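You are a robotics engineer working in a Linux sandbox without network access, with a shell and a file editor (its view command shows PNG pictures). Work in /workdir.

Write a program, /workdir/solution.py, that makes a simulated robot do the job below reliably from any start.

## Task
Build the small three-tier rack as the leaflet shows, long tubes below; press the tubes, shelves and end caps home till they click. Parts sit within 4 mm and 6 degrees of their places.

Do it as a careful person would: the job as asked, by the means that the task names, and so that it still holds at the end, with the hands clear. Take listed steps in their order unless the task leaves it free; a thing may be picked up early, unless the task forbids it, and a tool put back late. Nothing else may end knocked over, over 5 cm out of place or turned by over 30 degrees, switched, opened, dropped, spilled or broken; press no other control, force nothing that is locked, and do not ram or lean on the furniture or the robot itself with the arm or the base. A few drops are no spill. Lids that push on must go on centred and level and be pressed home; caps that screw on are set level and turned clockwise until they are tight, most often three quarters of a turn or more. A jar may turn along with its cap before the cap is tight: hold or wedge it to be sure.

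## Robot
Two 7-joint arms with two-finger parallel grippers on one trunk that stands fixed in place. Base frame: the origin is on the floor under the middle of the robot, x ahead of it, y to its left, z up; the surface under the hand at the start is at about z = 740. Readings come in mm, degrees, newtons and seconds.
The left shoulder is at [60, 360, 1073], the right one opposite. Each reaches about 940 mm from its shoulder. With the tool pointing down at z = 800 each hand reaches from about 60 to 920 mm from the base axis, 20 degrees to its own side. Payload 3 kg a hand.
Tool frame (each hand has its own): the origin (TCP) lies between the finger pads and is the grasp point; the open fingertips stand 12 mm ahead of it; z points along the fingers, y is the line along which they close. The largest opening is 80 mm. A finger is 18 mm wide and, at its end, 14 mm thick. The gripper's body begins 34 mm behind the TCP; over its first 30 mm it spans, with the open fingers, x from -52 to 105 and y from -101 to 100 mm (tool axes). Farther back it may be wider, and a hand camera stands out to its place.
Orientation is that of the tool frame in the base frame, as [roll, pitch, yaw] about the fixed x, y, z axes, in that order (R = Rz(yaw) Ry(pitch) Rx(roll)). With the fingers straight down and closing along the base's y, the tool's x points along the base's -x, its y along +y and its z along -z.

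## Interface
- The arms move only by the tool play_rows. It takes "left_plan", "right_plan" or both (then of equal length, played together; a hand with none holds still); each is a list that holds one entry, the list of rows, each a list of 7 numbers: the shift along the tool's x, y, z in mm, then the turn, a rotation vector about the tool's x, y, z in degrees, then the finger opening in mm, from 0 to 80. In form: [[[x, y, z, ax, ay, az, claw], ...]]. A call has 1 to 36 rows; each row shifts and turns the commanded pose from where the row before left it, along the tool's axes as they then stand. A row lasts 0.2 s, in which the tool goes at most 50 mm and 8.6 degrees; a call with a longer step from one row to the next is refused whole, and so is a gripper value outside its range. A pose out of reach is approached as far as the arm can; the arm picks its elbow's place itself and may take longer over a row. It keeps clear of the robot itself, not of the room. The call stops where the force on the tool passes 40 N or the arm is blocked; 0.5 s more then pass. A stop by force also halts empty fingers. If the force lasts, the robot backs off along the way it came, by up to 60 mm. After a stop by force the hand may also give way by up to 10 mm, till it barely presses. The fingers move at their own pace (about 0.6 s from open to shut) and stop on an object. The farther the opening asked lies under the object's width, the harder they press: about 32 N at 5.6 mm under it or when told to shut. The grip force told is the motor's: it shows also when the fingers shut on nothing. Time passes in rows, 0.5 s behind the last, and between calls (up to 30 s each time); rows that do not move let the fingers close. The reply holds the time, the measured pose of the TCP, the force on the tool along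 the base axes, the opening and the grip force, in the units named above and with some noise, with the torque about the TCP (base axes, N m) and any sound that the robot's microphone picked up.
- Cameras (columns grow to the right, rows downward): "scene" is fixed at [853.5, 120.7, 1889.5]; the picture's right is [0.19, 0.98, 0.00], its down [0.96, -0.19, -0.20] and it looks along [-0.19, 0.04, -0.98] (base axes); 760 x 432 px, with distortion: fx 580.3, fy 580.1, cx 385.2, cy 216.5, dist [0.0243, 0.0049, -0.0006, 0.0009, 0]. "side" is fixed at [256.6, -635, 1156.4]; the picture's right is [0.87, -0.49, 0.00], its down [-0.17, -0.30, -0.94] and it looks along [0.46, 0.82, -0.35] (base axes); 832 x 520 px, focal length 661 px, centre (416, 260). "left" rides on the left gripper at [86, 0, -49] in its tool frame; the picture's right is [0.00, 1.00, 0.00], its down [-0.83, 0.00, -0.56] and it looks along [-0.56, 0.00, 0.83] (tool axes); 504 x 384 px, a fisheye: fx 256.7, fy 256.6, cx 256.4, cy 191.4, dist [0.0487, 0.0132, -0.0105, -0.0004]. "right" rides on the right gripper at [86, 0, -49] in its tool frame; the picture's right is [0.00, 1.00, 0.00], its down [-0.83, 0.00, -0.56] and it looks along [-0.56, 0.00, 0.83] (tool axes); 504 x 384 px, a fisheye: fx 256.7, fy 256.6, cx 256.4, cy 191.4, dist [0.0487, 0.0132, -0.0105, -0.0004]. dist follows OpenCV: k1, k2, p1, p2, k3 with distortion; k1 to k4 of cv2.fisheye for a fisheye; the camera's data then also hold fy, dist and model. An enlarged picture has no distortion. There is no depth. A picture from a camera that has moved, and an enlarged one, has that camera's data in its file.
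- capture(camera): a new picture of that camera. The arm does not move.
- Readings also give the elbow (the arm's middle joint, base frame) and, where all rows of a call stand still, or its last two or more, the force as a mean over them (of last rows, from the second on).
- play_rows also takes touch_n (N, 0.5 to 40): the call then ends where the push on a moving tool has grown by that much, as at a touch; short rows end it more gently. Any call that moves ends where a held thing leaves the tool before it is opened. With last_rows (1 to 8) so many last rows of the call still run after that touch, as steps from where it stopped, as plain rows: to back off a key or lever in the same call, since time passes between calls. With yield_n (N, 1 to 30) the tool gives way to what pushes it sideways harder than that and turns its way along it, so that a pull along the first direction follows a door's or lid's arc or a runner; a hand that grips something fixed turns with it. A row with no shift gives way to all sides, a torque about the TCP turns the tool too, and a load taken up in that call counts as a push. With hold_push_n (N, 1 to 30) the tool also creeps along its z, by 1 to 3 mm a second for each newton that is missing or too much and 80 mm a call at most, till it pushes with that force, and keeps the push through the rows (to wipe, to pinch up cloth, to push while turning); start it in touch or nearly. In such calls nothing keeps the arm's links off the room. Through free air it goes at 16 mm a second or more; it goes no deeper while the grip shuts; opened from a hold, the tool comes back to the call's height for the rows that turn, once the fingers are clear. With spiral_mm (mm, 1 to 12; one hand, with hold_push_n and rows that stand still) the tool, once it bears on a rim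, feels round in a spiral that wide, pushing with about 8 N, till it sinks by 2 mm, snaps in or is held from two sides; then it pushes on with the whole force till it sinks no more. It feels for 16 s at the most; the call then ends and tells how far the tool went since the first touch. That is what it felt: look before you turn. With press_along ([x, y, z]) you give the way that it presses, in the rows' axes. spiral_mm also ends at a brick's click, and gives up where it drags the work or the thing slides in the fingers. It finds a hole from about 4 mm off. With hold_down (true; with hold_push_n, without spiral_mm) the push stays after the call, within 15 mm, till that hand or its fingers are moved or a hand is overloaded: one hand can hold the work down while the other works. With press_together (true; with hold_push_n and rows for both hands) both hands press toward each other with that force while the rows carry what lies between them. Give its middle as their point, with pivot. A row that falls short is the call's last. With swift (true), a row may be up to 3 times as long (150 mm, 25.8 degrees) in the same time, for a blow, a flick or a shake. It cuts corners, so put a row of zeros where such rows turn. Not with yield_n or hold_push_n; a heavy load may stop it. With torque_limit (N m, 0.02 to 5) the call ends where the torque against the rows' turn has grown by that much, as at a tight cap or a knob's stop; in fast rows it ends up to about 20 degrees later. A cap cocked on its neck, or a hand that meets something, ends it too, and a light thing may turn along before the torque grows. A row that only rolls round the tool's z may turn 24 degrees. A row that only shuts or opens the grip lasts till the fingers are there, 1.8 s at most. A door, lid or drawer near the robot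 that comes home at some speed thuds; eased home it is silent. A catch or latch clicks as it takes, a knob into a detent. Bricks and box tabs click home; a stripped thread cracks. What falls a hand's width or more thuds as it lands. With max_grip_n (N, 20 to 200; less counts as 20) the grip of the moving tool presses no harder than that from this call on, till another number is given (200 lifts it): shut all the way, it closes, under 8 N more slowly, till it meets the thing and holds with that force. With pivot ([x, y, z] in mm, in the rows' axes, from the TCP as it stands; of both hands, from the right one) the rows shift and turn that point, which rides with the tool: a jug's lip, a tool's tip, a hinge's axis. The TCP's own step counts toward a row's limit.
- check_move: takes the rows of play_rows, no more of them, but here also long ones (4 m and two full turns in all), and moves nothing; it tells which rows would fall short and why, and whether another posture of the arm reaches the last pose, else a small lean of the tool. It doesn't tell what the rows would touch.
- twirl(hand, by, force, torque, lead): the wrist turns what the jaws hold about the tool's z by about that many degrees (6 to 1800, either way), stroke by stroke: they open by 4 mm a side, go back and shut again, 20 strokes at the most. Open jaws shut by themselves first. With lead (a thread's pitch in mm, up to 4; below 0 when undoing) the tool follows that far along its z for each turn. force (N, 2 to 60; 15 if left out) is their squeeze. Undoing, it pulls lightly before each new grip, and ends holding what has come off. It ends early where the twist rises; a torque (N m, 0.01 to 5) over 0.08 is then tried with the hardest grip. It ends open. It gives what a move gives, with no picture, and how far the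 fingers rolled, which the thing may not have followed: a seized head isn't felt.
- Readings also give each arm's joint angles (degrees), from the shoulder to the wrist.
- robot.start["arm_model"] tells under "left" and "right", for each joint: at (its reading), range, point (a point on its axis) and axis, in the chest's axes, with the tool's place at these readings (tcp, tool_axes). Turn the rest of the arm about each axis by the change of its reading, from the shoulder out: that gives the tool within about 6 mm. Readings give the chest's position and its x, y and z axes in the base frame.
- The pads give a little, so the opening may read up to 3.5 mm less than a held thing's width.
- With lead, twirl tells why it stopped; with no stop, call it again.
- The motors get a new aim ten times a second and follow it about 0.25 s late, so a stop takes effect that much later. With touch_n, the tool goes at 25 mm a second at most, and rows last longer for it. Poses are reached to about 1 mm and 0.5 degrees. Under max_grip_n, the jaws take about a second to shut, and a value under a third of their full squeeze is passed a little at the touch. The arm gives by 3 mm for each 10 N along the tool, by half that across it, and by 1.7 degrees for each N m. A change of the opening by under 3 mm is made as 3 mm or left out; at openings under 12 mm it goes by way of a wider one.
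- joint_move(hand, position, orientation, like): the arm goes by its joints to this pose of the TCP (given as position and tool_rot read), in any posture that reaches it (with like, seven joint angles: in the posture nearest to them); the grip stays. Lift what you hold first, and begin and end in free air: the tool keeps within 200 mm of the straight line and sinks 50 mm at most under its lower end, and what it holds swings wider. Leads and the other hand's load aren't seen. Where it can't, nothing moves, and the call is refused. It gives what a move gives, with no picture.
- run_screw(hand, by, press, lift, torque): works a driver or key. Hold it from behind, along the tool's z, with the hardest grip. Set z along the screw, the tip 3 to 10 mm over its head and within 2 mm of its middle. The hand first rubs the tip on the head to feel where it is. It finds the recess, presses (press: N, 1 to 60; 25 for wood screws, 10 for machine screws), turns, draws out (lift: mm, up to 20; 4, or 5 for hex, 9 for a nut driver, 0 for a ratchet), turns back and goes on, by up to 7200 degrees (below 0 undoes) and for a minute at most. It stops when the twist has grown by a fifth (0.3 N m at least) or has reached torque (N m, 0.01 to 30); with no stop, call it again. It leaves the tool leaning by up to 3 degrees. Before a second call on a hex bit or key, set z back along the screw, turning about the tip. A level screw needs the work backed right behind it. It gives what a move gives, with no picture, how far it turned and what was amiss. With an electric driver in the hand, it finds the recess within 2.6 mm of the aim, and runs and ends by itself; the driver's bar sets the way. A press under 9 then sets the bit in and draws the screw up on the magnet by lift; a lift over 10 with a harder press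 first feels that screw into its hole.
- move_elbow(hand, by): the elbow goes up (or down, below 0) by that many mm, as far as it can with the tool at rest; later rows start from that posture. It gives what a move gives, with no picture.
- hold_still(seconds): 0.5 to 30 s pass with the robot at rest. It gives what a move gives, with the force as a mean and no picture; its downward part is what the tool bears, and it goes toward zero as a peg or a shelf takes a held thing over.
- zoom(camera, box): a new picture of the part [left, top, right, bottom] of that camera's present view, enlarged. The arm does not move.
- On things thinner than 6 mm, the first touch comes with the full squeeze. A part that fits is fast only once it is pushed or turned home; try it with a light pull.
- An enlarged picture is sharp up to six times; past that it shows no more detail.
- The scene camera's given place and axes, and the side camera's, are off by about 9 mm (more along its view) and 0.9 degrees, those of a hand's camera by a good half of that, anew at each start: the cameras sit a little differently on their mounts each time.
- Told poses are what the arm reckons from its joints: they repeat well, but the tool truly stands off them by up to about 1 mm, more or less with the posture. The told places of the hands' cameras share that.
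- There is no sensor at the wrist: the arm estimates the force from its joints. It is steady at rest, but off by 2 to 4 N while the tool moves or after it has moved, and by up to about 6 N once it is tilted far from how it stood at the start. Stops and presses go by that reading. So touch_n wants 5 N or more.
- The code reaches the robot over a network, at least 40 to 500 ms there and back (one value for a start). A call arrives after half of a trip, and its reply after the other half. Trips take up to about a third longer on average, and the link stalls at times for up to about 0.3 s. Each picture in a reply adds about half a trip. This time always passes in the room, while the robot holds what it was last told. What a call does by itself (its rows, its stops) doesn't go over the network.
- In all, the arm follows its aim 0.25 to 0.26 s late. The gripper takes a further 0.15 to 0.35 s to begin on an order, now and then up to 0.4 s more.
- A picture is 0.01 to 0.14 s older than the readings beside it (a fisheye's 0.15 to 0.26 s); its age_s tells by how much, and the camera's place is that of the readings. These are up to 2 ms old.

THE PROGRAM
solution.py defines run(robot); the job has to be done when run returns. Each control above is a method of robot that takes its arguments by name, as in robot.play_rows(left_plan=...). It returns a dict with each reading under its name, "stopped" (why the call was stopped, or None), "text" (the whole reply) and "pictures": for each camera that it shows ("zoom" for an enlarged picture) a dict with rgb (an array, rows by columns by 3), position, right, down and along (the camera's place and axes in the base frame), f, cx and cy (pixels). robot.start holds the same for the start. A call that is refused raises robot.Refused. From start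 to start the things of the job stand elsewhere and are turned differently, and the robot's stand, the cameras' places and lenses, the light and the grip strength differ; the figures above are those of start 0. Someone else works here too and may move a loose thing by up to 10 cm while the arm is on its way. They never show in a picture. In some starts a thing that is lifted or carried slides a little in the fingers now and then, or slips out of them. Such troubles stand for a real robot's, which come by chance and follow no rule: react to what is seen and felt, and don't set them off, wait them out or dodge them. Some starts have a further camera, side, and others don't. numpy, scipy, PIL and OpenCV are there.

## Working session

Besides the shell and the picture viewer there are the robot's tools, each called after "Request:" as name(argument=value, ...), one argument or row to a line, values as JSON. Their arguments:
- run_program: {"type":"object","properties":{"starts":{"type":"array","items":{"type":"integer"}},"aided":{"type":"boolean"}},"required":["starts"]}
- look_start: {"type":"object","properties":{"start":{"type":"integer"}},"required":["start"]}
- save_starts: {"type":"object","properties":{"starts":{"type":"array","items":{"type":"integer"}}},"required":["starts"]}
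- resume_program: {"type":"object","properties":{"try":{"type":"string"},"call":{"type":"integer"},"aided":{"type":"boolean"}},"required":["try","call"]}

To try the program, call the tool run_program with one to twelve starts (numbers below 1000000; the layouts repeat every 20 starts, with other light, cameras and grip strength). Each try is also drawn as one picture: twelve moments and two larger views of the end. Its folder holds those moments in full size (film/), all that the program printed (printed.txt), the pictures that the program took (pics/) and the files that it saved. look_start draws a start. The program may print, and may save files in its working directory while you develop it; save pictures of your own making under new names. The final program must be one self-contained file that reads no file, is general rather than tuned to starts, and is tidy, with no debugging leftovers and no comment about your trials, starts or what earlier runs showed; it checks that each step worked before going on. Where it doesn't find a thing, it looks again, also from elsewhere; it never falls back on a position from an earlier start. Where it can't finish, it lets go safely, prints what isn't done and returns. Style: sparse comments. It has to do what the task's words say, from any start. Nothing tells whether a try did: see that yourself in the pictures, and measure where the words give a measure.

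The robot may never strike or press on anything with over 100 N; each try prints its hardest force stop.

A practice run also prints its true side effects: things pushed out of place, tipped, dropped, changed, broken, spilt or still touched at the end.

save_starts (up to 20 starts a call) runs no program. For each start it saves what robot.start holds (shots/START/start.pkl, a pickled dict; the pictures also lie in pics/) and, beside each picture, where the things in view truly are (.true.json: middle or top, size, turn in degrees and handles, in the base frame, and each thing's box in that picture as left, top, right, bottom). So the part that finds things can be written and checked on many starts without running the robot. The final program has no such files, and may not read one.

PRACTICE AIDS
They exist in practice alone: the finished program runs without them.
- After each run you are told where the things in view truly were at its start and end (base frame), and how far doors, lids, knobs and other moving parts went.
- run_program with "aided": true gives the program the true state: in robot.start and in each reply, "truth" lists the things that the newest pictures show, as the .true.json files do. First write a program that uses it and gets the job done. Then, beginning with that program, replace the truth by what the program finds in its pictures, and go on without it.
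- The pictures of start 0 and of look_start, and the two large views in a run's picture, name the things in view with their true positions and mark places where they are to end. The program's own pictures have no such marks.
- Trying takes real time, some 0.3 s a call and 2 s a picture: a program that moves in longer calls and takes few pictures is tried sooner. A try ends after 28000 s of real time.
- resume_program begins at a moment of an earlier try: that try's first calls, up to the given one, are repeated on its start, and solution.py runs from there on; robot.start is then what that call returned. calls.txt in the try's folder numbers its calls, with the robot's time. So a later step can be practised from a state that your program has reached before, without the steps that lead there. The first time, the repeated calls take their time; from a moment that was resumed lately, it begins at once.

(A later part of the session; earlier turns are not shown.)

```bash
cd /workdir; cat src/e_plan.py
```

```text
# ---------------------------------------------------------------- what stands where

@dataclass(eq=False)
class Grip:
    spot: tuple
    yaws: tuple
    opening: float
    widths: tuple
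    hover: float


GRIPS = {PANEL: Grip((0, 0, 46), (90,), 30, (1.2, 4.5), 70), CAP: Grip((0, 0, 15), (90,), 42, (20, 25), 55),
         **{kind: Grip((105, 0, 24), (-90, 90), 13, (5.5, 9.5), 65) for kind in SHELVES},
         **{kind: Grip((0, 0, kind.height - 15), (90,), 30, (7, 11), 45) for kind in TUBES}}
BY_SLEEVE = Grip((0, 52, 44), (60, 90, 120, 240, 270, 300), 34, (15, 19.5), 70)


def alike(kind, T):
    """The poses in which a part of that kind looks the same."""
    return np.array([T @ flat(0, 0, 0, turn) for turn in range(0, 360, 10 if kind in ROUND else 180)])


def grasps(part, grip, tilt=0):
    return np.concatenate([alike(part.kind, part.T) @ down(grip.spot, yaw, tilt) for yaw in grip.yaws])


@dataclass
class Rack:
    """The topmost shelf of the rack, with the parts on it in that shelf's frame."""
    deck: Part
    fittings: tuple = ()

    def solids(self, *kinds):
        return [solid for part in self.fittings if part.kind in kinds for solid in part.model]

    @property
    def model(self):
        return self.deck.kind.model + self.solids(LONG, SHORT)

    @property
    def clutter(self):
        return placed(self.solids(PANEL, CAP), self.deck.T)

    @property
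    def surface(self):
        boxes = [Box((-114, -61, TABLE - self.deck.T[2, 3]), (114, 61, CLOTH_HEIGHT))]
        boxes += [Box((x - 7, y - 7, CLOTH_HEIGHT), (x + 7, y + 7, SOCKET_HEIGHT)) for x, y in SOCKETS]
        return apply(self.deck.T, np.vstack([box.surface() for box in boxes] + [part.surface for part in self.fittings]))

    @property
    def post_top(self):
        return max(part.T[2, 3] + part.kind.height for part in self.fittings)

    def seats(self, kind):
        """Where parts of that kind are still missing, in the deck's frame."""
        if kind in TUBES:
            seats = [flat(x, y, SOCKET_HEIGHT - SOCKET_DEPTH) for x, y in SOCKETS]
        elif kind is PANEL:
            seats = [flat(x, 0, SOCKET_HEIGHT) for x in (-105, 105)]
        elif kind is CAP:
            seats = [flat(x, y, SOCKET_HEIGHT - CAP_DEPTH) for x, y in SOCKETS]
        else:
            seats = [flat(0, 0, self.post_top - SOCKET_DEPTH)]
        return [seat for seat in seats if not any(norm(seat[:3, 3] - part.T[:3, 3]) < 1 for part in self.fittings)]

    def entry(self, kind):
        """How far over its seat a part first meets the rack."""
        return self.post_top - SOCKET_HEIGHT if kind is PANEL else CAP_DEPTH if kind is CAP else SOCKET_DEPTH

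    def shortfall(self, kind):
        """How far over its seat a panel is let go, as the hand can't go down between long tubes."""
        return max(0, self.entry(kind) - GRIPS[PANEL].spot[2] - 35) if kind is PANEL else 0

    def goal(self, kind, seat):
        return raised(self.deck.T @ seat, self.shortfall(kind))

    def plus(self, kind, seat):
        if kind in SHELVES:
            return Rack(Part(kind, self.deck.T @ seat))
        return Rack(self.deck, (*self.fittings, Part(kind, seat)))


def distance_map(free):
    """Distance to the nearest cell that isn't free; negative inside such cells."""
    inside, outside = (cv2.distanceTransform(mask.astype(np.uint8), cv2.DIST_L2, 5) for mask in (free, ~free))
    return CELL * (inside - outside)


class Room:
    """The table top, and what may stand up beside it (a wall) and on its far side (the leaflet, leaning back)."""

    def __init__(self, top, swept):
        self.top = top
        self.edge_distance = distance_map(top)
        spanned = GRID[0, top.any(0), 1]
        self.sides = min(spanned.min(), swept[0]), max(spanned.max(), swept[1])
        behind = np.cumsum(top[::-1], axis=0)[::-1] == 0
        self.far_distance = distance_map(~(behind & top.any(0)))
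        self.known_spots = {}

    def clearance(self, points):
        y = points[..., 1]
        leant = points[..., :2] - 0.3 * (points[..., 2:] - TABLE) * [1, 0]
        return np.minimum(np.minimum(y - self.sides[0], self.sides[1] - y), self.far_distance[cells(leant)])

    def spots(self, kind, *groups):
        """Level poses all over the table, with their distances from its edge, its far side and each group of parts."""
        if kind not in self.known_spots:
            poses = np.array([flat(x, y, TABLE, turn) for x, y in GRID[::6, ::6][self.edge_distance[::6, ::6] > 25]
                              for turn in ((0,) if kind is CAP else range(0, 180, 15)) if 340 < x < 840])
            covered = cells(apply_each(poses, kind.surface[kind.surface[:, 2] == 0]))
            inside = self.edge_distance[covered].min(1) > 20
            self.known_spots[kind] = poses[inside], (covered[0][inside], covered[1][inside])
        poses, covered = self.known_spots[kind]
        fields = [self.edge_distance, self.far_distance] + [distance_map(~footprint(group, 0)) for group in groups]
        return poses, [field[covered].min(1) for field in fields]


@dataclass
class World:
    room: Room
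    parts: list
    rack: Rack = None

    def of(self, *kinds):
        return [part for part in self.parts if part.kind in kinds]

    def without(self, *parts):
        return World(self.room, [part for part in self.parts if part not in parts], self.rack)

    def with_rack(self, rack):
        return World(self.room, self.parts, rack)

    def with_part(self, part):
        """The world once that part is set down; the black shelf then is the rack."""
        if part.kind is BLACK:
            return self.with_rack(Rack(part))
        return World(self.room, self.parts + [part], self.rack)

    def clearances(self, arm, poses, opening, load=None):
        """For each tool pose the gap (up to 30) to the things on the table, and the gap to the room."""
        things = np.vstack([thing.surface for thing in self.parts + [self.rack] if thing] + [[0, 0, 0]])
        solids = [(box, HERE) for box in gripper_boxes(opening) + HAND_EXTRAS]
        solids += [(load.kind.box, load.T)] if load else []
        corners = np.vstack([apply(pose, box.corners()) for box, pose in solids])
        reached, balls = apply_each(poses, corners), arm.balls(poses)
        near = things[((things > reached.min((0, 1)) - 30) & (things < reached.max((0, 1)) + 30)).all(1)]
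        local = apply_each(inv(poses), near)
        close = ((local > corners.min(0) - 30) & (local < corners.max(0) + 30)).all(2)
        gaps = np.full(close.shape, 30.0)
        gaps[close] = np.min([box.distance(apply(inv(pose), local[close])) for box, pose in solids], axis=0)
        forearm = (KDTree(things).query(balls)[0] - FOREARM_BALLS[:, 2]).min(1)
        walls = np.minimum(self.room.clearance(reached).min(1), self.room.clearance(balls[:, 0]) - 60)
        return np.minimum(gaps.min(1, initial=30), forearm), walls

    def costs(self, arm, poses, opening, hover=0.0):
        """How poor each pose is for reach and room; infinite where it can't be taken."""
        poses = np.array(poses)
        cost = np.maximum(arm.posture(poses)[2], arm.posture(flat(0, 0, hover) @ poses)[2])
        apart = norm(poses[:, :2, 3] - arm.home[:2, 3] * [1, -1], axis=1)
        cost += np.where(apart < 230, np.inf, 2 * ramp(apart, 330, 230) + ramp(arm.sign * poses[:, 1, 3], 0, -240))
        able = np.isfinite(cost)
        if able.any():
            gaps, walls = self.clearances(arm, poses[able], opening)
            cost[able] += np.where((gaps < 2) | (walls < -10), np.inf,
                                   6 * ramp(gaps, 16, 2) ** 2 + 8 * ramp(walls, 45, -10) ** 2)
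        return cost

    def take_cost(self, arm, part):
        grip = GRIPS[part.kind]
        return self.costs(arm, grasps(part, grip), grip.opening, grip.hover).min()

    def best_goal(self, arm, load, goal, grip):
        """The cost of bringing a load (in the tool's frame) to the goal, and the best of the poses that look alike."""
        goals = alike(load.kind, goal)
        cost = self.costs(arm, goals @ inv(load.T), grip.opening, hover=50)
        return cost.min(), goals[cost.argmin()]

    def route(self, arm, goal):
        """Waypoints that go up and across, clear of everything, and end over the goal."""
        start = arm.pose
        hub = np.array([540, 170 * arm.sign, max(start[2, 3], goal[2, 3])])
        ways = [[goal], [frame(goal[:3, 3], start[:3, :3]), goal], [frame(start[:3, 3], goal[:3, :3]), goal],
                [frame(hub, start[:3, :3]), frame(hub, goal[:3, :3]), goal]]
        best_cost, best = np.inf, None
        for detour, way in enumerate(ways):
            if detour >= best_cost:
                break
            poses = [start]
            for T in way:
                poses += arm.line(poses[-1], T)
            poses = self.over_things(arm, np.array(poses))
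            walls = self.clearances(arm, poses, arm.read("grip_width"), arm.load)[1]
            tighter = max(0, min(walls[0], walls[-1], 40) - walls.min())
            cost = detour + tighter / 3 + 30 * np.isinf(arm.posture(poses)[2][1:]).sum()
            if cost < best_cost:
                best_cost, best = cost, list(poses)
        if best_cost > 100:
            raise Trouble(f"no way for the {arm.side} arm")
        return best

    def over_things(self, arm, poses):
        """Raises a path until the hand and its load pass over everything, in one arch."""
        lowest = arm.load.surface if arm.load else [[0, 0, 12]]
        hanging = poses[0, 2, 3] - apply(poses[0], lowest)[:, 2].min()
        poses[:, 2, 3] = np.maximum(poses[:, 2, 3], TABLE + 62 + hanging)
        low = np.arange(len(poses))
        for _ in range(30):
            low = low[self.clearances(arm, poses[low], max(arm.opening, arm.read("grip_width")), arm.load)[0] < 24]
            if not len(low):
                break
            poses[low, 2, 3] += 14
        z = np.pad(poses[:, 2, 3], 1, "edge")
        z = np.max([z[:-2], z[1:-1], z[2:]], axis=0)
        poses[:, 2, 3] = np.minimum(np.maximum.accumulate(z), np.maximum.accumulate(z[::-1])[::-1])
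        return poses


# ---------------------------------------------------------------- planning

TILTS = (0, 8, -8, 15, -15, 20, -20, 25, -25, 30)


@dataclass
class Move:
    """One hand takes a part to `goal`: onto a seat of the rack, or, with no seat, onto the table."""
    cost: float = np.inf
    arm: Arm = None
    part: Part = None
    grip: Grip = None
    grasp: np.ndarray = None
    goal: np.ndarray = None
    seat: np.ndarray = None

    def __bool__(self):
        return bool(np.isfinite(self.cost))

    def __lt__(self, other):
        return self.cost < other.cost


class Slot:
    """A seat for a panel or cap, in the world as it will be when its turn comes."""

    def __init__(self, arms, world, kind, seat, due):
        self.arms, self.world, self.kind, self.seat, self.due = arms, world, kind, seat, due
        load = Part(kind, inv(grasps(Part(kind, HERE), GRIPS[kind])[0]))
        costs = [world.best_goal(arm, load, world.rack.goal(kind, seat), GRIPS[kind])[0] for arm in arms]
        self.extras = np.minimum(costs, 50) - min(*costs, 50)

    def strain(self, part, T):
        """How much harder than need be it is to fill this seat with the part if that stands at T."""
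        others = self.world.without(part)
        return min(50, *(others.take_cost(arm, Part(self.kind, T)) + extra for arm, extra in zip(self.arms, self.extras)))


def spread_out(poses, cost, count, apart):
    """Indices of the cheapest poses, leaving out those much like an earlier one."""
    cost = cost.copy()
    while count and np.isfinite(cost.min(initial=np.inf)):
        k, count = cost.argmin(), count - 1
        yield k
        near = norm(poses[:, :2, 3] - poses[k, :2, 3], axis=1) < apart
        cost[near] += np.where(abs(wrap(yaw_of(poses[near]) - yaw_of(poses[k]), 180)) < 25, np.inf, 0.7)


class Planner:
    def __init__(self, arms):
        self.arms = arms

    def move(self, world, part, goal, seat=None, arms=None):
        """The best hand and grasp for bringing the part to the goal."""
        kind, others, best = part.kind, world.without(part), Move()
        grips = [GRIPS[kind]] + [BY_SLEEVE] * (kind is PANEL and seat is None)
        for grip, tilt, arm in product(grips, TILTS, arms or self.arms):
            extra = abs(tilt) / (10 if kind in TUBES else 4) + 3 * (grip is BY_SLEEVE)
            if extra >= best.cost:
                continue
            options = grasps(part, grip, tilt)
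            costs = others.costs(arm, options, grip.opening, grip.hover) + extra
            for k in np.argsort(costs)[:1 if kind in ROUND else 4]:
                if costs[k] < best.cost:
                    cost, turned = others.best_goal(arm, Part(kind, inv(options[k]) @ part.T), goal, grip)
                    best = min(best, Move(costs[k] + cost, arm, part, grip, options[k], turned,
                                          None if seat is None else seat @ inv(goal) @ turned))
        return best

    def pairing(self, world, todo):
        """Gives each panel and cap the slot that suits it. Returns (part, slot, strain) for each."""
        rack, slots, pairs = world.rack, [], []
        for step, kind in enumerate(todo):
            if kind in (PANEL, CAP) and (step == 0 or todo[step - 1] is not kind):
                later = World(world.room, world.of(BLOCK, *todo[step:]), rack)
                slots += [Slot(self.arms, later, kind, seat, step == 0) for seat in rack.seats(kind)]
            rack = rack.plus(kind, rack.seats(kind)[0])
        for kind in (PANEL, CAP):
            parts, own = world.of(kind), [slot for slot in slots if slot.kind is kind]
            if parts and own:
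                strains = np.array([[slot.strain(part, part.T) for slot in own] for part in parts])
                pairs += [(parts[i], own[j], strains[i, j]) for i, j in zip(*linear_sum_assignment(strains))]
        return pairs

    def aside(self, world, part, slot, deck, most=np.inf):
        """Moves a panel or cap to a free spot, off the deck's place, from where its slot is easy to fill."""
        poses, (edge, far, apart, clear) = world.room.spots(part.kind, world.without(part).parts, [deck])
        rough = (4 * ramp(apart, 75, 25) + 4 * ramp(clear, 190, 70) + 2 * ramp(edge, 50, 20) + 3 * ramp(far, 130, 50)
                 + norm(poses[:, :2, 3] - part.xy, axis=1) / 400 + np.where((apart < 25) | (clear < 45), np.inf, 0))
        best = Move()
        for arm in self.arms:
            reach = norm(poses[:, :2, 3] - arm.shoulder[:2], axis=1)
            cost = rough + 3 * ramp(reach, 660, 790) + 3 * ramp(reach, 430, 340) + np.where(reach > 820, np.inf, 0)
            strains = {k: slot.strain(part, poses[k]) for k in spread_out(poses, cost, 20, 30)}
            for k in sorted((k for k in strains if strains[k] < most), key=lambda k: cost[k] + strains[k])[:3]:
                extra = cost[k] / 2 + min(strains[k], 12)
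                if extra < best.cost:
                    move = self.move(world, part, poses[k], arms=[arm])
                    best = min(best, replace(move, cost=move.cost + extra))
        return best

    def move_base(self, world, site, todo):
        """Clears the site, frees the black shelf if need be, and then brings it there."""
        base, deck = world.of(BLACK)[0], Part(BLACK, site)
        in_the_way = [part for part in world.of(PANEL, CAP)
                      if BLACK.box.distance(apply(inv(site), part.surface) * [1, 1, 0]).min() < 25]
        if not in_the_way:
            move = self.move(world, base, site)
            if move.cost < 7:
                return move
            in_the_way = [part for part in world.of(PANEL, CAP)
                          if self.move(world.without(part), base, site).cost < move.cost - 3]
            if not in_the_way:
                return move
        for part, slot, _ in self.pairing(world.without(base).with_part(deck), todo):
            move = part in in_the_way and self.aside(world, part, slot, deck)
            if move:
                return move
        return Move()

    def next_move(self, world, site, todo):
        if not world.rack:
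            return self.move_base(world, site, todo)
        kind, rack = todo[0], world.rack
        pairs = self.pairing(world, todo) if kind in (PANEL, CAP) or not rack.fittings else []
        for part, slot, strain in pairs:
            move = strain > 6 and self.aside(world, part, slot, rack.deck, min(strain - 3, 5))
            if move:
                return move
        choices = [[(part, slot.seat) for part, slot, _ in pairs if slot.due]]
        if kind in TUBES and world.of(kind):
            shoulder = min((arm.shoulder for arm in self.arms), key=lambda s: norm(s[:2] - world.of(kind)[0].xy))
            farthest = max(rack.seats(kind), key=lambda seat: norm((rack.deck.T @ seat)[:3, 3] - shoulder))
            choices.append(product(world.of(kind), [farthest]))
        for choice in choices + [product(world.of(kind), rack.seats(kind))]:
            move = min((self.move(world, part, rack.goal(kind, seat), seat) for part, seat in choice), default=Move())
            if move:
                return move
        return Move()

    def rehearse(self, world, site, todo, limit):
        """The number of parts that would be left over with the rack at that site, and the cost of the whole job."""
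        total = 0
        while todo and total < limit:
            move = self.next_move(world, site, todo)
            if not move:
                break
            total += 2 + move.cost + max(move.cost - 6, 0)
            world = world.without(move.part)
            if move.seat is None:
                world = world.with_part(Part(move.part.kind, move.goal))
            else:
                world, todo = world.with_rack(world.rack.plus(todo[0], move.seat)), todo[1:]
        return len(todo), total

    def choose_site(self, world, todo):
        """A place for the rack that both hands reach well and that needs little clearing."""
        base = world.of(BLACK)[0]
        groups = [world.of(BLOCK), world.of(BLUE, RED)] + [[part] for part in world.of(PANEL, CAP)]
        poses, (edge, far, block, shelves, *gaps) = world.room.spots(BLACK, *groups)
        sockets = apply_each(poses, [(x, y, 0) for x, y in SOCKETS])[..., :2]
        left, right = (norm(sockets - arm.shoulder[:2], axis=2) for arm in self.arms)
        cost = (6 * ramp(right.max(1), 700, 790) ** 2 + 4 * ramp(left.max(1), 700, 800) ** 2
                + 4 * ramp(np.minimum(left, right).min(1), 470, 380) + 5 * ramp(block, 130, 40) ** 2
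                + 4 * ramp(shelves, 120, 30) ** 2 + 2 * ramp(edge, 50, 20) + 4 * ramp(far, 170, 90)
                + sum(0.7 * ramp(gap, 90, 60) + 0.5 * (gap < 30) for gap in gaps)
                + norm(poses[:, :2, 3] - base.xy, axis=1) / 300 + abs(wrap(yaw_of(poses) - yaw_of(base.T), 180)) / 150)
        cost[(block < 35) | (shelves < 25) | (right.max(1) > 830) | (left.max(1) > 850)] = np.inf
        best, site = (np.inf, 400), None
        for tried, k in enumerate(spread_out(poses, cost, 16, 40)):
            if best[0] == 0 and tried >= (3 if best[1] < 130 else 6):
                break
            outcome = self.rehearse(world, poses[k], todo, 400 if best[0] else best[1])
            log('site', poses[k, :2, 3], yaw_of(poses[k]), cost[k], *outcome)
            if outcome < best:
                best, site = outcome, poses[k]
        if site is None:
            raise Trouble("no place for the rack")
        return site
```

```bash
cd /workdir; cat src/f_job.py
```

```text
# ---------------------------------------------------------------- the job

LOOKOUTS = [(480, 370, -12), (660, 370, 0), (640, 90, 0), (470, 90, -12)]
LOOKOUT_HEIGHT = 1100
STEPS = [LONG] * 4 + [PANEL] * 2 + [BLUE] + [SHORT] * 4 + [PANEL] * 2 + [RED] + [CAP] * 4
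NUDGES = [(0, 0), (0, 0), (2.5, 0), (-2.5, 0), (0, 2), (0, -2)]


def around(T, low, high):
    return apply(T, Box(low, high).corners())


class Job:
    def __init__(self, robot):
        self.arms = [Arm(robot, "left"), Arm(robot, "right")]
        self.planner = Planner(self.arms)
        self.world = self.site = self.to_press = None
        self.todo = list(STEPS)
        self.just_surveyed = False

    # ------------------------------------------------------------ getting about

    def park(self, arm):
        if not arm.parked:
            arm.follow((self.world.route(arm, arm.home) if self.world else []) + [arm.home])
            arm.straighten()
            arm.parked = True

    def travel(self, arm, goal, rest=2):
        for other in self.arms:
            if other is not arm:
                self.park(other)
        arm.follow(self.world.route(arm, goal) if self.world else [goal])
        arm.straighten()
        arm.follow([goal], rest=rest)

    # ------------------------------------------------------------ looking

    def wide_views(self, shift):
        views = []
        for arm in sorted(self.arms, key=lambda arm: arm.parked):
            for x, y, tilt in LOOKOUTS:
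                self.travel(arm, down((x + shift, (y - shift) * arm.sign, LOOKOUT_HEIGHT), 0, tilt))
                views.append(arm.look())
        return views

    def take_stock(self, views):
        """Finds the table and all that is still to be fitted. Returns the kinds that are missing."""
        keep_views(self, views)  # dev
        rack = self.world and self.world.rack
        blockers, standing, parts, missing = [], [], [], []
        if rack:
            self.find_rack(Survey(views).nearest(rack.deck.T, 1)[0], wide=True)
            top = rack.surface[:, 2].max() - TABLE
            blockers = [(Box((-114, -61, 0), (114, 61, top)), raised(rack.deck.T, TABLE - rack.deck.T[2, 3]))]
            standing = [rack.deck]
        survey = Survey(views, blockers)
        for kind in [kind for kind in (RED, BLUE) if kind in self.todo] + [BLOCK] + [BLACK] * (not rack):
            T = survey.find_large(kind, footprint(standing + parts, 40))
            if T is None:
                missing.append(kind)
            else:
                parts.append(Part(kind, T))
        room = self.world.room if rack else Room(survey.table_top(parts), (-540, 540))
        allowed = (room.edge_distance > 6) & ~footprint(standing + parts, 8)
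        for block in [part for part in parts if part.kind is BLOCK]:
            found = sorted(survey.find_tubes(block), key=lambda f: -f[0])
            for kind in TUBES:
                parts += [tube for quality, tube in found if tube.kind is kind and quality > 0.1][:self.todo.count(kind)]
        solids = [solid for part in parts for solid in part.model]
        parts += survey.find_small(allowed, solids, self.todo.count(PANEL), self.todo.count(CAP))
        self.world, self.just_surveyed = World(room, parts, rack), True
        show_world(self, survey)  # dev
        return missing + [kind for kind in (LONG, SHORT, PANEL, CAP) if len(self.world.of(kind)) < self.todo.count(kind)]

    def survey(self, wanted=None):
        views = []
        for shift in (0, 45, -35):
            views += self.wide_views(shift)
            missing = [kind.name for kind in self.take_stock(views) if not wanted or kind in wanted]
            if not missing:
                break
            print("Not found yet:", ", ".join(missing))
        return views

    def calibrate(self, arm, target, fittings=()):
        """Measures how the hand's camera is mounted by looking at one thing from several sides."""
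        model = target.kind.model + [solid for part in fittings for solid in placed(part.model, inv(target.T))]
        height = max(part.kind.height for part in [target, *fittings])
        centre, T, sightings = target.T[:3, 3] + UP * height / 2, target.T, []
        options = list(product(range(-80, 81, 10), (0, 10, 20, 30), (24, 34)))
        poses = []
        for turn, tilt, slant in options:
            R = down((0, 0, 0), arm.heading(centre) + turn, tilt)[:3, :3]
            ray = R @ [-np.sin(np.radians(slant)), 0, np.cos(np.radians(slant))]
            poses.append(frame(centre - (225 + height / 3) * ray - R @ arm.mount[:3, 3], R))
        costs = self.world.costs(arm, poses, arm.opening)
        costs[np.array(poses)[:, 2, 3] < TABLE + height + 45] = np.inf
        for wanted in ((0, 0, 24), (-80, 0, 24), (0, 30, 24), (80, 0, 24)):
            self.travel(arm, poses[np.argmin(costs + norm((np.array(options) - wanted) / (5, 3, 6), axis=1))])
            x, y = np.array(target.kind.size[:2]) / 2 + 12
            view = arm.look(around(T, (-x, -y, 0), (x, y, height)))
            guesses = [T] + [slide(view, model, raised(T, dz), 14, 2, (-1.5, 0, 1.5)) for dz in (-6, 0, 6)]
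            seen, quality = likeliest(fit([view], model, guess, [9] * 3 + [1] * 3, (8, 6, 4, 3, 2)) for guess in guesses)
            show(view, 'cal', quality, (model, seen))  # dev
            if quality > 0.5:
                points, tangents = view.outline(model, seen)
                sightings.append((view, points, *view.edges_near(seen, points, tangents, 2)))
                arm.error[:], T = solve_mounting(sightings, model, T, arm.error)
            log('mount', arm.side, arm.error, T[:3, 3], yaw_of(T), quality)
        if len(sightings) < 3:
            raise Trouble(f"the {target.kind.name} isn't where it was")

    def calibrate_hands(self):
        for arm, kind in zip(self.arms, (BLACK, BLOCK)):
            if not self.world.of(kind):
                raise Trouble(f"the {kind.name} isn't in sight")
            self.calibrate(arm, self.world.of(kind)[0], self.world.of(*TUBES) if kind is BLOCK else ())

    def find_rack(self, view, blockers=(), wide=False):
        rack = self.world.rack
        T, quality = locate([view], rack.model, rack.deck.T, 6, 1, blockers=[*blockers, *rack.clutter])
        if wide:
            guess = slide(view, rack.model, rack.deck.T, 110, 5, range(-48, 49, 4), blockers=blockers)
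            clutter = placed(rack.clutter, guess @ inv(rack.deck.T))
            T, quality = likeliest([(T, quality), locate([view], rack.model, guess, 6, 3, blockers=[*blockers, *clutter])])
        show(view, 'rack', quality, (rack.model, T))  # dev
        log('rack', quality, T[:3, 3], yaw_of(T), T[:3, 3] - rack.deck.T[:3, 3])
        if quality < 0.35:
            raise Trouble("the rack isn't where it was")
        rack.deck.T = flat(*T[:2, 3], rack.deck.T[2, 3], yaw_of(T))

    def find_part(self, arm, part):
        """Measures the part from close by. Unless all was just surveyed, a poor match means that it was moved."""
        kind = part.kind
        view = arm.look(around(part.T, kind.box.lo - (8, 8, 0), kind.box.hi + (8, 8, 0)))
        neighbours = [other for other in self.world.without(part).parts if norm(other.xy - part.xy) < 220]
        T, quality = locate([view], kind.model, part.T, 7, 0 if kind in ROUND else 3.5, silhouette=kind.dark,
                            blockers=[solid for other in neighbours for solid in other.model])
        show(view, 'pick', quality, (kind.model, T))  # dev
        log('seen', kind.name, quality, T[:3, 3], yaw_of(T), T[:3, 3] - part.T[:3, 3], versus(kind, T))
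        if quality < (0.3 if self.just_surveyed else 0.6 if kind in SHELVES else 0.42):
            raise Trouble(f"the {kind.name} isn't where it was")
        part.T = flat(*T[:2, 3], part.T[2, 3], yaw_of(T))

    def measure_load(self, arm, view):
        """Measures how the load sits; it may have slid or swung between the pads since it was taken."""
        kind, tool = arm.load.kind, view.tool
        model, sigma = placed(kind.model, arm.taken), (2, 0.7, 2, 0.7, 2, 0.5)
        T, quality = fit([view], model, tool, sigma, (round(1.6 * view.scale(tool[:3, 3])), 6, 4, 3, 2, 2))
        swung = [tool @ frame(R=rot([0, angle, 0])) for angle in range(-20, 21, 2)]
        guess = search(view, model, swung, lattice(12, 1.5) @ tool[:3, [0, 2, 1]].T, 1.5)
        slid, better = fit([view], model, guess, sigma, (4, 3, 2, 2))
        log('held', kind.name, quality, untwist(inv(tool) @ T), 'or', better, untwist(inv(tool) @ slid))
        if better > quality + 0.06 + 0.01 * norm(slid[:3, 3] - T[:3, 3]):
            T, quality = slid, better
        show(view, 'held', quality, (model, T))  # dev
        if quality < 0.2:
            raise Trouble(f"the {kind.name} sits badly in the fingers")
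        arm.load.T = inv(tool) @ T @ arm.taken
        log('   true', versus(kind, tool @ arm.load.T, tool))

    # ------------------------------------------------------------ handling

    def pick(self, move):
        arm, part, grip, name = move.arm, move.part, move.grip, move.part.kind.name
        log('PICK', name, arm.side, part.xy, move.cost, yaw_of(move.grasp), 180 - lean_of(move.grasp), 'SLEEVE' * (grip is BY_SLEEVE), 'ASIDE' * (move.seat is None))
        offset = inv(part.T) @ move.grasp
        arm.opening, arm.grip = grip.opening, grip
        self.travel(arm, raised(move.grasp, grip.hover))
        self.find_part(arm, part)
        self.just_surveyed = False
        grasp = part.T @ offset
        above = raised(grasp, part.kind.height - grip.spot[2] + 20)
        arm.follow([above], 15)
        if arm.lower(above, grasp, 5) > 3:
            raise Trouble(f"the fingers met something over the {name}")
        arm.set_opening(0)
        if not arm.holds():
            arm.release()
            raise Trouble(f"the fingers missed the {name}")
        arm.taken = inv(arm.pose) @ part.T
        arm.taken[1, 3] -= apply(arm.taken, offset[:3, 3])[1]
        arm.load, self.world = Part(part.kind, arm.taken), self.world.without(part)
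        arm.lift(32, 12)

    def set_down(self, arm, goal):
        load = arm.load
        goal = self.world.best_goal(arm, load, goal, arm.grip)[1]
        self.travel(arm, raised(goal, 35) @ inv(load.T))
        self.measure_load(arm, arm.look(apply(arm.pose, load.surface)))
        tool = goal @ inv(load.T)
        arm.follow([raised(tool, 30)], 10)
        if arm.lower(raised(tool, 30), raised(tool, -1), 4, 6) > 5:
            raise Trouble(f"something is under the {load.kind.name}")
        T = arm.pose @ load.T
        arm.release()
        self.world = self.world.with_part(Part(load.kind, flat(*T[:2, 3], goal[2, 3], yaw_of(T))))
        arm.lift(load.kind.height - arm.grip.spot[2] + 35, 15)

    # ------------------------------------------------------------ fitting

    def align(self, arm, seat, gap):
        """Hovers over the seat, measures load and rack in one picture, and returns the tool pose that seats the load."""
        rack, load, kind = self.world.rack, arm.load, arm.load.kind
        self.travel(arm, raised(rack.deck.T @ seat, gap) @ inv(load.T))
        x, y = np.array(kind.size[:2]) / 2 + 25
        most_lean = 0.8 if kind in SHELVES else 3 if kind is CAP else 1.2
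        most_turn = 0.3 if kind in SHELVES else 0.7 if kind is PANEL else np.inf
        for attempt in range(4):
            if attempt:
                arm.follow([raised(rack.deck.T @ seat, gap) @ inv(load.T)], 10, rest=2)
            view = arm.look(around(rack.deck.T @ seat, (-x, -y, 10 - seat[2, 3]), (x, y, gap + kind.height)))
            self.measure_load(arm, view)
            held = arm.pose @ load.T
            self.find_rack(view, placed(kind.model, held))
            off = untwist(inv(rack.deck.T @ seat) @ held)
            log('align', off)
            if norm(off[:2]) < 5 and norm(off[3:5]) < most_lean and abs(off[5]) < most_turn:
                break
        return frame((rack.deck.T @ seat - held)[:3, 3]) @ arm.pose

    def insert(self, arm, seat):
        """Brings the load onto its seat, pushes a tube or cap home, and lets go."""
        rack, kind, arm.clicked = self.world.rack, arm.load.kind, False
        goal = rack.goal(kind, seat)
        seat = seat @ inv(goal) @ self.world.best_goal(arm, arm.load, goal, arm.grip)[1]
        entry, stop = rack.entry(kind), max(rack.shortfall(kind), 1.5)
        gap = entry + (0.3 * kind.height if kind in TUBES else 25 if kind is CAP else 9)
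        for nudge in NUDGES:
            tool = self.align(arm, seat, gap)
            tool[:2, 3] += tool[:2, :2] @ nudge * (0.5 if kind is CAP else 1)
            arm.follow([raised(tool, entry + 4)], 8)
            short = arm.lower(raised(tool, entry + 4), raised(tool, stop), 3)
            log('short', short, arm.read('force'), arm.read('wrist_torque'))
            if short < (2.5 if kind is CAP else 6) and (kind not in SHELVES or self.lies_level(arm, seat)):
                break
            arm.follow([raised(tool, gap)], 8)
        else:
            raise Trouble(f"the {kind.name} won't go onto its seat")
        if kind in ROUND and not arm.clicked:
            arm.follow([raised(arm.pose, -13)], 1.5, touch_n=13 if kind is CAP else 19)
            log('press', arm.clicked, arm.pose[2, 3] - tool[2, 3], arm.read('force'))
        self.count_in(kind, seat, arm.clicked)
        arm.release()
        arm.follow([raised(tool, entry * (kind is PANEL) + 45)], 15, rest=2 * (kind is PANEL))
        if kind is PANEL and self.height_over_seat(arm, kind, seat)[0] > 4:
            self.to_press = Part(kind, seat)

    def count_in(self, kind, seat, clicked):
        self.world = self.world.with_rack(self.world.rack.plus(kind, seat))
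        self.todo.pop(0)
        if kind is not PANEL and not clicked:
            self.to_press = Part(kind, HERE if kind in SHELVES else seat)
        log('DONE', kind.name, len(self.todo))

    def lies_level(self, arm, seat):
        self.measure_load(arm, arm.look(apply(arm.pose, arm.load.surface)))
        held = arm.pose @ arm.load.T
        log('level', lean_of(held), held[2, 3] - (self.world.rack.deck.T @ seat)[2, 3])
        return lean_of(held) < 2 and held[2, 3] - (self.world.rack.deck.T @ seat)[2, 3] < 5.5

    def height_over_seat(self, arm, kind, seat):
        """How far over the seat a part is seen to rest, and how well it is seen."""
        rack = self.world.rack
        T = rack.deck.T @ seat
        view = arm.look(around(T, kind.box.lo - 12, kind.box.hi + (12, 12, 30)))
        seen, quality = likeliest(fit([view], kind.model, raised(T, dz), (1.5, 1.5, 2, 0.1, 0.1, 0.3), (4, 3, 2, 2),
                                      blockers=placed(rack.model, rack.deck.T))
                                  for dz in range(0, int(rack.shortfall(kind)) + 9, 4))
        show(view, 'down', quality, (kind.model, seen))  # dev
        log('down', quality, seen[2, 3] - T[2, 3], versus(kind, seen))
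        return seen[2, 3] - T[2, 3], quality

    def press(self, part):
        """Presses a part that rests on its seat home with shut fingertips."""
        kind = part.kind
        top = apply(self.world.rack.deck.T @ part.T, UP * (CLOTH_HEIGHT if kind in SHELVES else kind.height))
        poses = np.array([down(top + 12 * UP, yaw) for yaw in range(0, 360, 10)])
        options = [(self.world.costs(arm, poses, 0, 45) + arm.parked, arm) for arm in self.arms]
        costs, arm = min(options, key=lambda option: option[0].min())
        tool = poses[costs.argmin()]
        arm.opening, arm.clicked = 0, False
        self.travel(arm, raised(tool, 45), rest=0)
        for force in (28, 35):
            arm.follow([raised(tool, 14)], 15)
            arm.lower(raised(tool, 14), raised(tool, -20), 2, force)
            log('pressed', arm.clicked, arm.pose[2, 3] - tool[2, 3], arm.read('force'))
            if arm.clicked:
                break
        else:
            print(f"The {kind.name} was pressed, but no click was heard.")
        self.to_press = None
        arm.follow([raised(tool, 45)], 15)

    # ------------------------------------------------------------ the whole

    def deliver(self, move, origin):
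        """Places what the hand has taken, or else puts it back."""
        arm = move.arm
        for attempt in range(3):
            try:
                if attempt:
                    arm.lift(min(70, 1150 - arm.pose[2, 3]), 15)
                if attempt and move.seat is not None:
                    arm.follow([arm.pose], rest=2)
                    self.find_rack(arm.look(), placed(arm.load.kind.model, arm.pose @ arm.load.T), wide=True)
                return self.set_down(arm, move.goal) if move.seat is None else self.insert(arm, move.seat)
            except Trouble as trouble:
                if not arm.load:
                    raise
                print("Trouble:", trouble)
                log('TROUBLE', str(trouble))
        self.set_down(arm, origin)
        raise Trouble(f"the {move.part.kind.name} had to be put back")

    def step(self):
        if self.to_press:
            return self.press(self.to_press)
        wanted = self.todo[0] if self.world.rack else BLACK
        if not self.world.of(wanted):
            raise Trouble(f"no {wanted.name} in sight")
        if not self.world.rack and (self.site is None or self.just_surveyed):
            self.site = self.planner.choose_site(self.world, self.todo)
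        move = self.planner.next_move(self.world, self.site, self.todo)
        if not move:
            raise Trouble(f"no way to place the {wanted.name}")
        self.pick(move)
        self.deliver(move, move.part.T)

    def persist(self, step):
        for attempt in range(4):
            try:
                if attempt:
                    for arm in self.arms:
                        if not arm.parked:
                            arm.lift(40, 12)
                    self.survey()
                return step()
            except Trouble as trouble:
                print("Trouble:", trouble)
                log('TROUBLE', str(trouble))
        raise Trouble("too many troubles")

    def build(self):
        views = self.survey(wanted=(BLACK, BLOCK))
        self.persist(self.calibrate_hands)
        if self.take_stock(views):
            self.survey()
        checkpoint(self, views)  # dev
        for _ in range(60):
            self.persist(self.step)
            if not self.todo and not self.to_press:
                return
        raise Trouble("too many moves")


def run(robot):
    job = Job(robot)
    try:
        job.build()
        print("The rack is built.")
    except Trouble as trouble:
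        print(f"Stopped: {trouble}. Not fitted:", ", ".join(kind.name for kind in job.todo))
    for arm in job.arms:
        job.park(arm)
```

```bash
cd /workdir; cat src/z_dev.py; cat dev/lib.py dev/lg.sh; ls runs | tail -30; ls runs/029_start65 | head -80
```

```text
import pickle, time, sys, os
np.set_printoptions(precision=2, suppress=True, linewidth=200)
LOG = open('log.txt', 'w')
T0, COUNT, CLOCK, TRUTH = time.time(), [0], [0], {}
def log(*a): print(f'[{CLOCK[0]:.0f}|{time.time()-T0:.0f}]', *[x if isinstance(x, (str, bool)) else np.round(x, 2) for x in a], flush=True, file=LOG)
def trace(arm, goal, options):
    r = arm.reading; CLOCK[0] = r['time_s']; e = untwist(inv(goal) @ arm.pose)
    extra = {k: v for k, v in r.items() if not k.startswith(('left', 'right', 'chest')) and k not in ('text', 'pictures', 'time_s', 'stopped', 'truth') and not k.startswith(('hardest', 'stops so'))}
    q = arm.read('joint angles')
    if extra or r['stopped'] or norm(e[:3]) > 2.5 or norm(e[3:]) > 1 or abs(q[4]) > 45:
        log('   ..', arm.side, arm.pose[:3, 3], e, arm.read('force'), arm.read('grip_width'), (r['stopped'] or '')[:90], str(extra or '')[:200], str(q) if abs(q[4]) > 45 else '')
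def show(view, tag, quality, *items):
    COUNT[0] += 1; im = np.ascontiguousarray(view.picture['rgb'][:, :, ::-1])
    for model, T in items:
        P, _ = view.outline(model, T)
        for u in view.project(apply(T, P)): cv2.circle(im, (int(u[0] * 16), int(u[1] * 16)), 12, (0, 255, 255), -1, cv2.LINE_AA, 4)
    cv2.putText(im, f'{quality:.2f}', (4, im.shape[0] - 8), 0, .6, (255, 0, 255), 2)
    cv2.imwrite(f'o{COUNT[0]:03d}_{tag}.jpg', im); log('   pic', f'o{COUNT[0]:03d}_{tag}')
    if SAVE: pickle.dump((view.picture, view.tool, view.error.copy(), view.gripper[1][0].lo[1], [T for _, T in items]), open(f'o{COUNT[0]:03d}_{tag}.pkl', 'wb'))
def show_world(job, S):
    w = job.world; COUNT[0] += 1
    im = np.dstack([S.layer('dark', 26), S.layer('table', 0) * .4 + w.room.top * .3, S.layer('wood', 24) * .5 + S.layer('red', 24)]) * 255; im = np.ascontiguousarray(im.clip(0, 255).astype(np.uint8))
    for p in w.parts + ([w.rack.deck] if w.rack else []):
        c = (apply(p.T, p.kind.box.corners()[[0, 2, 6, 4]])[:, :2] - ORIGIN) / CELL; cv2.polylines(im, [np.int32(c[:, ::-1].round())], True, (255, 255, 255), 1)
    cv2.imwrite(f'o{COUNT[0]:03d}_map.png', im[::-1, ::-1])
    log('WORLD', f'o{COUNT[0]:03d}', str([(p.kind.name[:5], *np.round(p.xy).astype(int).tolist()) for p in w.parts]))
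def keep_views(job, views):
    pickle.dump(([(v.picture, v.tool, 0 if v.error is job.arms[0].error else 1) for v in views], [a.error for a in job.arms], TRUTH), open(f'survey{COUNT[0]:03d}.pkl', 'wb'))
def checkpoint(job, views):
    w = job.world; pickle.dump((w.room.top, [(p.kind.name, p.T) for p in w.parts], TRUTH), open('world.pkl', 'wb'))
    if STOP == 'survey': raise Trouble('checkpoint')
def versus(kind, T, tool=None):
    c = apply(T, [0, 0, kind.height / 2]); ts = [t for t in LAST if all(w in t['name'] for w in kind.name.split())]
    if not ts: return '-'
    t = min(ts, key=lambda t: norm(t['centre'] - c)); d = t['centre'] - c
    if norm(d) > 120: return '-'
    if tool is not None: d = d @ tool[:3, :3]
    return f"T{np.round(d, 1)} tilt {t['tilt']}/{lean_of(T):.1f} dyaw {wrap(t['yaw'] - yaw_of(T), 180):.0f}"
class Spy:
    def __init__(s, r): s.r = r
    def __getattr__(s, k):
        f = getattr(s.r, k)
        if not callable(f) or k == 'Refused': return f
        def g(**a):
            r = f(**a)
            if k in ('capture', 'zoom'):
                for t in r.get('truth') or []: TRUTH[(t['name'], tuple(t['centre']))] = t
                LAST[:] = r.get('truth') or []
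            return r
        return g
LAST = []
_run = run
def run(robot):
    try: _run(Spy(robot))
    except Exception:
        import traceback; traceback.print_exc(file=LOG); LOG.flush(); print('CRASH', traceback.format_exc().splitlines()[-1])
import sys,pickle,json,glob,time,os
exec(''.join(open(f).read() for f in sorted(glob.glob('/workdir/src/[a-y]_*.py'))))
np.set_printoptions(precision=2,suppress=True,linewidth=180)
VERB=[True]
def log(*a):
    if VERB[0]: print('   ',*[x if isinstance(x,(str,bool)) else np.round(x,2) for x in a])
def show(*a): pass
versus=lambda *a: ''
trace=show_world=keep_views=checkpoint=show
def from_pics(d):
    E={k:np.zeros(6) for k in('left','right')}; V=[]; RC=Rotation.from_matrix(np.c_[[0,1,0],[-.8269,0,-.5624],[-.5624,0,.8269]]).as_matrix()
    for f in sorted(glob.glob(d+'/pics/*.json')):
        side=f.split('_')[-1][:-5]
        if side in E and '/000_' not in f:
            p=json.load(open(f)); p['rgb']=cv2.imread(f[:-5]+'.png')[:,:,::-1].copy()
            V.append(View(p,camera_pose(p)@inv(frame((86,0,-49.4),RC)),80,E[side]))
    return V
def overlay(view,*items,z=1):
    im=cv2.resize(np.ascontiguousarray(view.picture['rgb'][:,:,::-1]),None,fx=z,fy=z,interpolation=cv2.INTER_CUBIC)
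    for model,T in items:
        P,_=view.outline(model,T)
        for u in (view.project(apply(T,P))+.5)*z-.5: cv2.circle(im,(int(u[0]*16),int(u[1]*16)),10,(0,255,255),-1,cv2.LINE_AA,4)
    return im
def cases(runs,tag,name):
    """saved (view, T, logline) for pictures of that tag whose log line mentions name"""
    out=[]
    for d in sorted(sum((glob.glob('/workdir/runs/'+r) for r in runs.split()),[])):
        L=open(d+'/log.txt').read().splitlines()
        for i,l in enumerate(L):
            if ' pic o' in l and l.endswith(tag):
                line=L[i-1] if tag=='held' else L[i+1]
                f=d+'/'+l.split()[-1]+'.pkl'
                if name in line and os.path.exists(f):
                    p,tool,err,half,Ts=pickle.load(open(f,'rb')); v=View(p,tool,2*abs(half+15),err); v.file=f[14:-4]; v.after=L[i+1]; out.append((v,Ts[0],line))
    return out
#!/bin/bash
# lg.sh run pattern before after
grep -vE 'large|panel \[|\] cap \[|tubes|mount|straight' /workdir/runs/$1/log.txt | grep -E -B${3:-8} -A${4:-1} "${2:-TROUBLE}" | cut -c1-${5:-210}
025_start48
025_start49
026_start50
026_start51
026_start52
026_start53
026_start54
026_start55
026_start56
026_start57
026_start58
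026_start59
027_start53
027_start56
028_start60
028_start61
028_start68
028_start73
029_start62
029_start63
029_start64
029_start65
029_start66
029_start67
029_start69
029_start70
029_start71
029_start72
029_start74
029_start75
calls.txt
film
film.png
log.txt
o001_map.png
o002_cal.jpg
o002_cal.pkl
o003_cal.jpg
o003_cal.pkl
o004_cal.jpg
o004_cal.pkl
o005_cal.jpg
o005_cal.pkl
o006_cal.jpg
o006_cal.pkl
o007_cal.jpg
o007_cal.pkl
o008_cal.jpg
o008_cal.pkl
o009_cal.jpg
o009_cal.pkl
o010_map.png
o011_pick.jpg
o011_pick.pkl
o012_held.jpg
o012_held.pkl
o013_pick.jpg
o013_pick.pkl
o014_held.jpg
o014_held.pkl
o015_pick.jpg
o015_pick.pkl
o016_held.jpg
o016_held.pkl
o017_pick.jpg
o017_pick.pkl
o018_held.jpg
o018_held.pkl
o019_pick.jpg
o019_pick.pkl
o020_held.jpg
o020_held.pkl
o021_pick.jpg
o021_pick.pkl
o022_held.jpg
o022_held.pkl
o023_rack.jpg
o023_rack.pkl
o024_pick.jpg
o024_pick.pkl
o025_held.jpg
o025_held.pkl
o026_rack.jpg
o026_rack.pkl
o027_pick.jpg
o027_pick.pkl
o028_held.jpg
o028_held.pkl
o029_rack.jpg
o029_rack.pkl
o030_held.jpg
o030_held.pkl
o031_rack.jpg
o031_rack.pkl
o032_held.jpg
o032_held.pkl
o033_rack.jpg
o033_rack.pkl
o034_held.jpg
o034_held.pkl
o035_rack.jpg
o035_rack.pkl
o036_held.jpg
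o036_held.pkl
o037_rack.jpg
o037_rack.pkl
o038_held.jpg
o038_held.pkl
o039_rack.jpg
o039_rack.pkl
```

```bash
cd /workdir; grep -n "TROUBLE\|DONE\|stop\|PICK" runs/029_start74/log.txt | cut -c1-200 | tail -70
```

```text
134:[256|430]    .. right [ 707.1 -231.5  787.5] [-0.52 -0.13 -2.72  0.1   0.06  0.16] [ 0.7 -0.5 -0.1] 2.4 stopped in row 9 (right hand): the force on the tool changed by as much as was asked; the  {
135:[259|432] PICK black shelf left [688.76 270.92] 0.07 -3.9 0.0  ASIDE
142:[281|450]    .. left [509.5 107.4 763.8] [-0.84  0.38 -2.54  0.08  0.33 -0.08] [1.  0.1 0.4] 7.8 stopped in row 9 (left hand): the force on the tool changed by as much as was asked; the c {'stoppe
143:[283|452] PICK side panel left [637.87 -67.29] 5.42 34.86 0.0 SLEEVE ASIDE
149:[304|474] PICK end cap left [491.75 162.48] 3.41 -90.0 0.0  ASIDE
155:[326|493] PICK end cap left [361.33 300.56] 13.87 170.0 8.0  ASIDE
159:[339|502]    .. left [361.3 299.7 754.1] [ 0.41 -0.13  0.87  0.13  0.2   0.2 ] [1.3 0.3 0.6] 41.9 stopped in row 6 (left hand): the force on the tool passed its limit at 40 N (the readings {'stopp
160:[345|508]    .. left [434.2 289.  830.1] [   8.22  255.96  -15.8   -20.36   -0.39 -148.9 ] [-0.8 -0.7  0.3] 0.0 stopped in row 9 (left hand): the held thing left the tool; the commanded pose is no
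161:[345|508] TROUBLE the end cap left the fingers
193:[380|552] PICK long tube right [743.97 -97.13] 0.52 47.79 0.0  
221:[414|585]    .. right [561.8 110.4 902.2] [ -2.47   0.03 -26.51   0.     0.2   -0.  ] [ 0.3 -0.3  1.1] 8.9 stopped in row 4 (right hand): the force on the tool changed by as much as was asked; the
230:[420|595]    .. right [568.4 112.6 900.3] [ -3.    -0.78 -25.83  -0.1   -0.2   -0.  ] [0.3 0.3 0.1] 9.2 stopped in row 4 (right hand): the force on the tool changed by as much as was asked; the  {
239:[427|604]    .. right [559.2 107.5 896.9] [  0.36   0.12 -21.67   0.     0.1   -0.  ] [-0.5  0.   0.6] 9.2 stopped in row 3 (right hand): the force on the tool changed by as much as was asked; the
260:[437|620]    .. right [565.7 110.6 896.6] [  0.24  -0.22 -21.7    0.     0.    -0.  ] [-0.1  0.   1.3] 9.2 stopped in row 3 (right hand): the force on the tool changed by as much as was asked; the
269:[443|628]    .. right [562.1 112.3 896. ] [ -0.01   0.76 -21.43  -0.     0.    -0.  ] [-1.  -0.1 -0.8] 9.2 stopped in row 4 (right hand): the force on the tool changed by as much as was asked; the
279:[453|639] DONE long tube 17
284:[477|650] PICK long tube left [749.53  46.76] 0.66 47.79 0.0  
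294:[498|664]    .. left [464.5 108.6 873. ] [ -1.38   0.81 -10.49   0.     0.1    0.  ] [ 1.4 -0.5  0.3] 9.2 stopped in row 8 (left hand): the force on the tool changed by as much as was asked; the c
296:[498|664] DONE long tube 16
297:[501|666] PICK long tube right [745.82 -49.16] 0.12 47.79 0.0  
307:[524|683]    .. right [568.  -99.3 873.4] [ -1.5   -0.04 -11.1   -0.    -0.1   -0.  ] [0.1 0.  0.9] 9.2 stopped in row 8 (right hand): the force on the tool changed by as much as was asked; the  {
309:[524|683] DONE long tube 15
310:[526|684] PICK long tube right [747.67  -1.2 ] 0.91 27.79 8.0  
320:[546|700]    .. right [463.4 -98.3 871.6] [ -2.05  -0.06 -10.82  -0.1   -0.2    0.  ] [ 1.3  0.6 -1. ] 9.2 stopped in row 8 (right hand): the force on the tool changed by as much as was asked; the
322:[546|700] DONE long tube 14
323:[548|702] PICK side panel left [687.86 324.6 ] 2.55 -2.13 0.0  
339:[576|725] DONE side panel 13
342:[580|730] PICK side panel right [ 498.58 -216.97] 2.74 -28.65 0.0  
353:[606|751] DONE side panel 12
356:[610|755] PICK blue shelf left [651.72 538.57] 0.89 17.53 0.0  
370:[633|775] DONE blue shelf 11
371:[642|782]    .. left [514.8   2.2 912.8] [ -0.4  -1.1 -21.8   0.1  -0.1   0.1] [ 1.1 -0.5  1.9] 0.0 stopped in row 14 (left hand): the force on the tool changed by as much as was asked; the  {'hea
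373:[644|783] PICK short tube left [699.71   0.65] 0.04 -52.21 0.0  
383:[665|800]    .. left [571.2 107.1 972.9] [ -0.7    0.62 -11.22  -0.1   -0.3    0.  ] [0.8 0.5 0.2] 9.2 stopped in row 9 (left hand): the force on the tool changed by as much as was asked; the c {'
385:[665|800] DONE short tube 10
386:[667|802] PICK short tube left [697.86 -47.31] 0.44 -52.21 0.0  
396:[687|819]    .. left [466.1 107.4 973.4] [ -0.88  -0.14 -10.3    0.3   -0.3   -0.  ] [-0.4  0.6  2. ] 9.2 stopped in row 9 (left hand): the force on the tool changed by as much as was asked; the c
398:[687|819] DONE short tube 9
399:[690|820] PICK short tube right [696.   -95.28] 0.0 27.79 0.0  
409:[713|840]    .. right [ 569.1 -100.7  972.3] [  0.07  -1.23 -11.59   0.1   -0.1    0.  ] [ 1.5 -1.2 -0.1] 9.2 stopped in row 9 (right hand): the force on the tool changed by as much as was asked; 
411:[713|840] DONE short tube 8
412:[715|842] PICK short tube left [701.56  48.62] 1.88 -22.21 8.0  
422:[739|863]    .. left [ 464.2 -104.2  973.8] [  0.29  -0.69 -11.88   0.    -0.2   -0.  ] [ 1.2 -1.7 -0.1] 9.2 stopped in row 9 (left hand): the force on the tool changed by as much as was asked; th
424:[739|863] DONE short tube 7
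425:[742|866] PICK side panel left [489.55 327.35] 1.75 0.06 0.0  
435:[764|883] DONE side panel 6
438:[768|886] PICK side panel right [ 704.79 -231.09] 1.99 14.98 0.0  
454:[795|909] DONE side panel 5
457:[799|912] PICK red shelf left [452.86 509.39] 0.96 -6.39 0.0  
474:[825|942] DONE red shelf 4
475:[835|951]    .. left [ 515.8    2.8 1012.6] [  0.09  -0.3  -21.6    0.4    0.     0.1 ] [-0.2 -0.4  2.3] 0.0 stopped in row 16 (left hand): the force on the tool changed by as much as was asked; t
477:[836|952] PICK end cap left [434.51 303.07] 0.65 -10.0 0.0  
481:[843|956] TROUBLE the end cap isn't where it was
500:[875|985] PICK end cap left [562.57 435.18] 0.49 10.0 0.0  
512:[906|1013]    .. left [ 567.6  108.3 1022.7] [ -0.27   0.28 -11.6   -0.1   -0.1    0.  ] [ 1.5 -1.5  0.6] 23.2 stopped in row 8 (left hand): the force on the tool changed by as much as was asked; 
514:[906|1013] DONE end cap 3
515:[908|1015] PICK end cap left [539.75 244.62] 0.5 -10.0 0.0  
526:[929|1038]    .. left [ 465.3  108.5 1024.6] [  0.07   0.18 -11.8   -0.1    0.1   -0.  ] [-0.1 -1.5  1.7] 23.0 stopped in row 7 (left hand): the force on the tool changed by as much as was asked; 
528:[929|1038] DONE end cap 2
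529:[932|1040] PICK end cap left [475.08 213.63] 1.17 -70.0 0.0  
539:[953|1062]    .. left [ 568.8 -102.2 1023.1] [ -0.17   0.45 -11.8    0.3   -0.5    0.1 ] [-0.5  1.3  2.2] 23.0 stopped in row 9 (left hand): the force on the tool changed by as much as was asked; 
541:[953|1062] DONE end cap 1
542:[956|1064] PICK end cap left [434.4  302.52] 1.74 -10.0 0.0  
546:[963|1069] TROUBLE the end cap isn't where it was
556:[994|1100] PICK end cap left [434.4  302.63] 1.73 -10.0 0.0  
560:[1015|1109] TROUBLE the fingers missed the end cap
571:[1049|1138] PICK end cap left [428.42 303.04] 1.96 -10.0 0.0  
575:[1062|1145] TROUBLE the end cap isn't where it was
587:[1097|1175] PICK end cap left [428.43 302.24] 1.96 -10.0 0.0  
591:[1116|1187] TROUBLE the fingers missed the end cap
```

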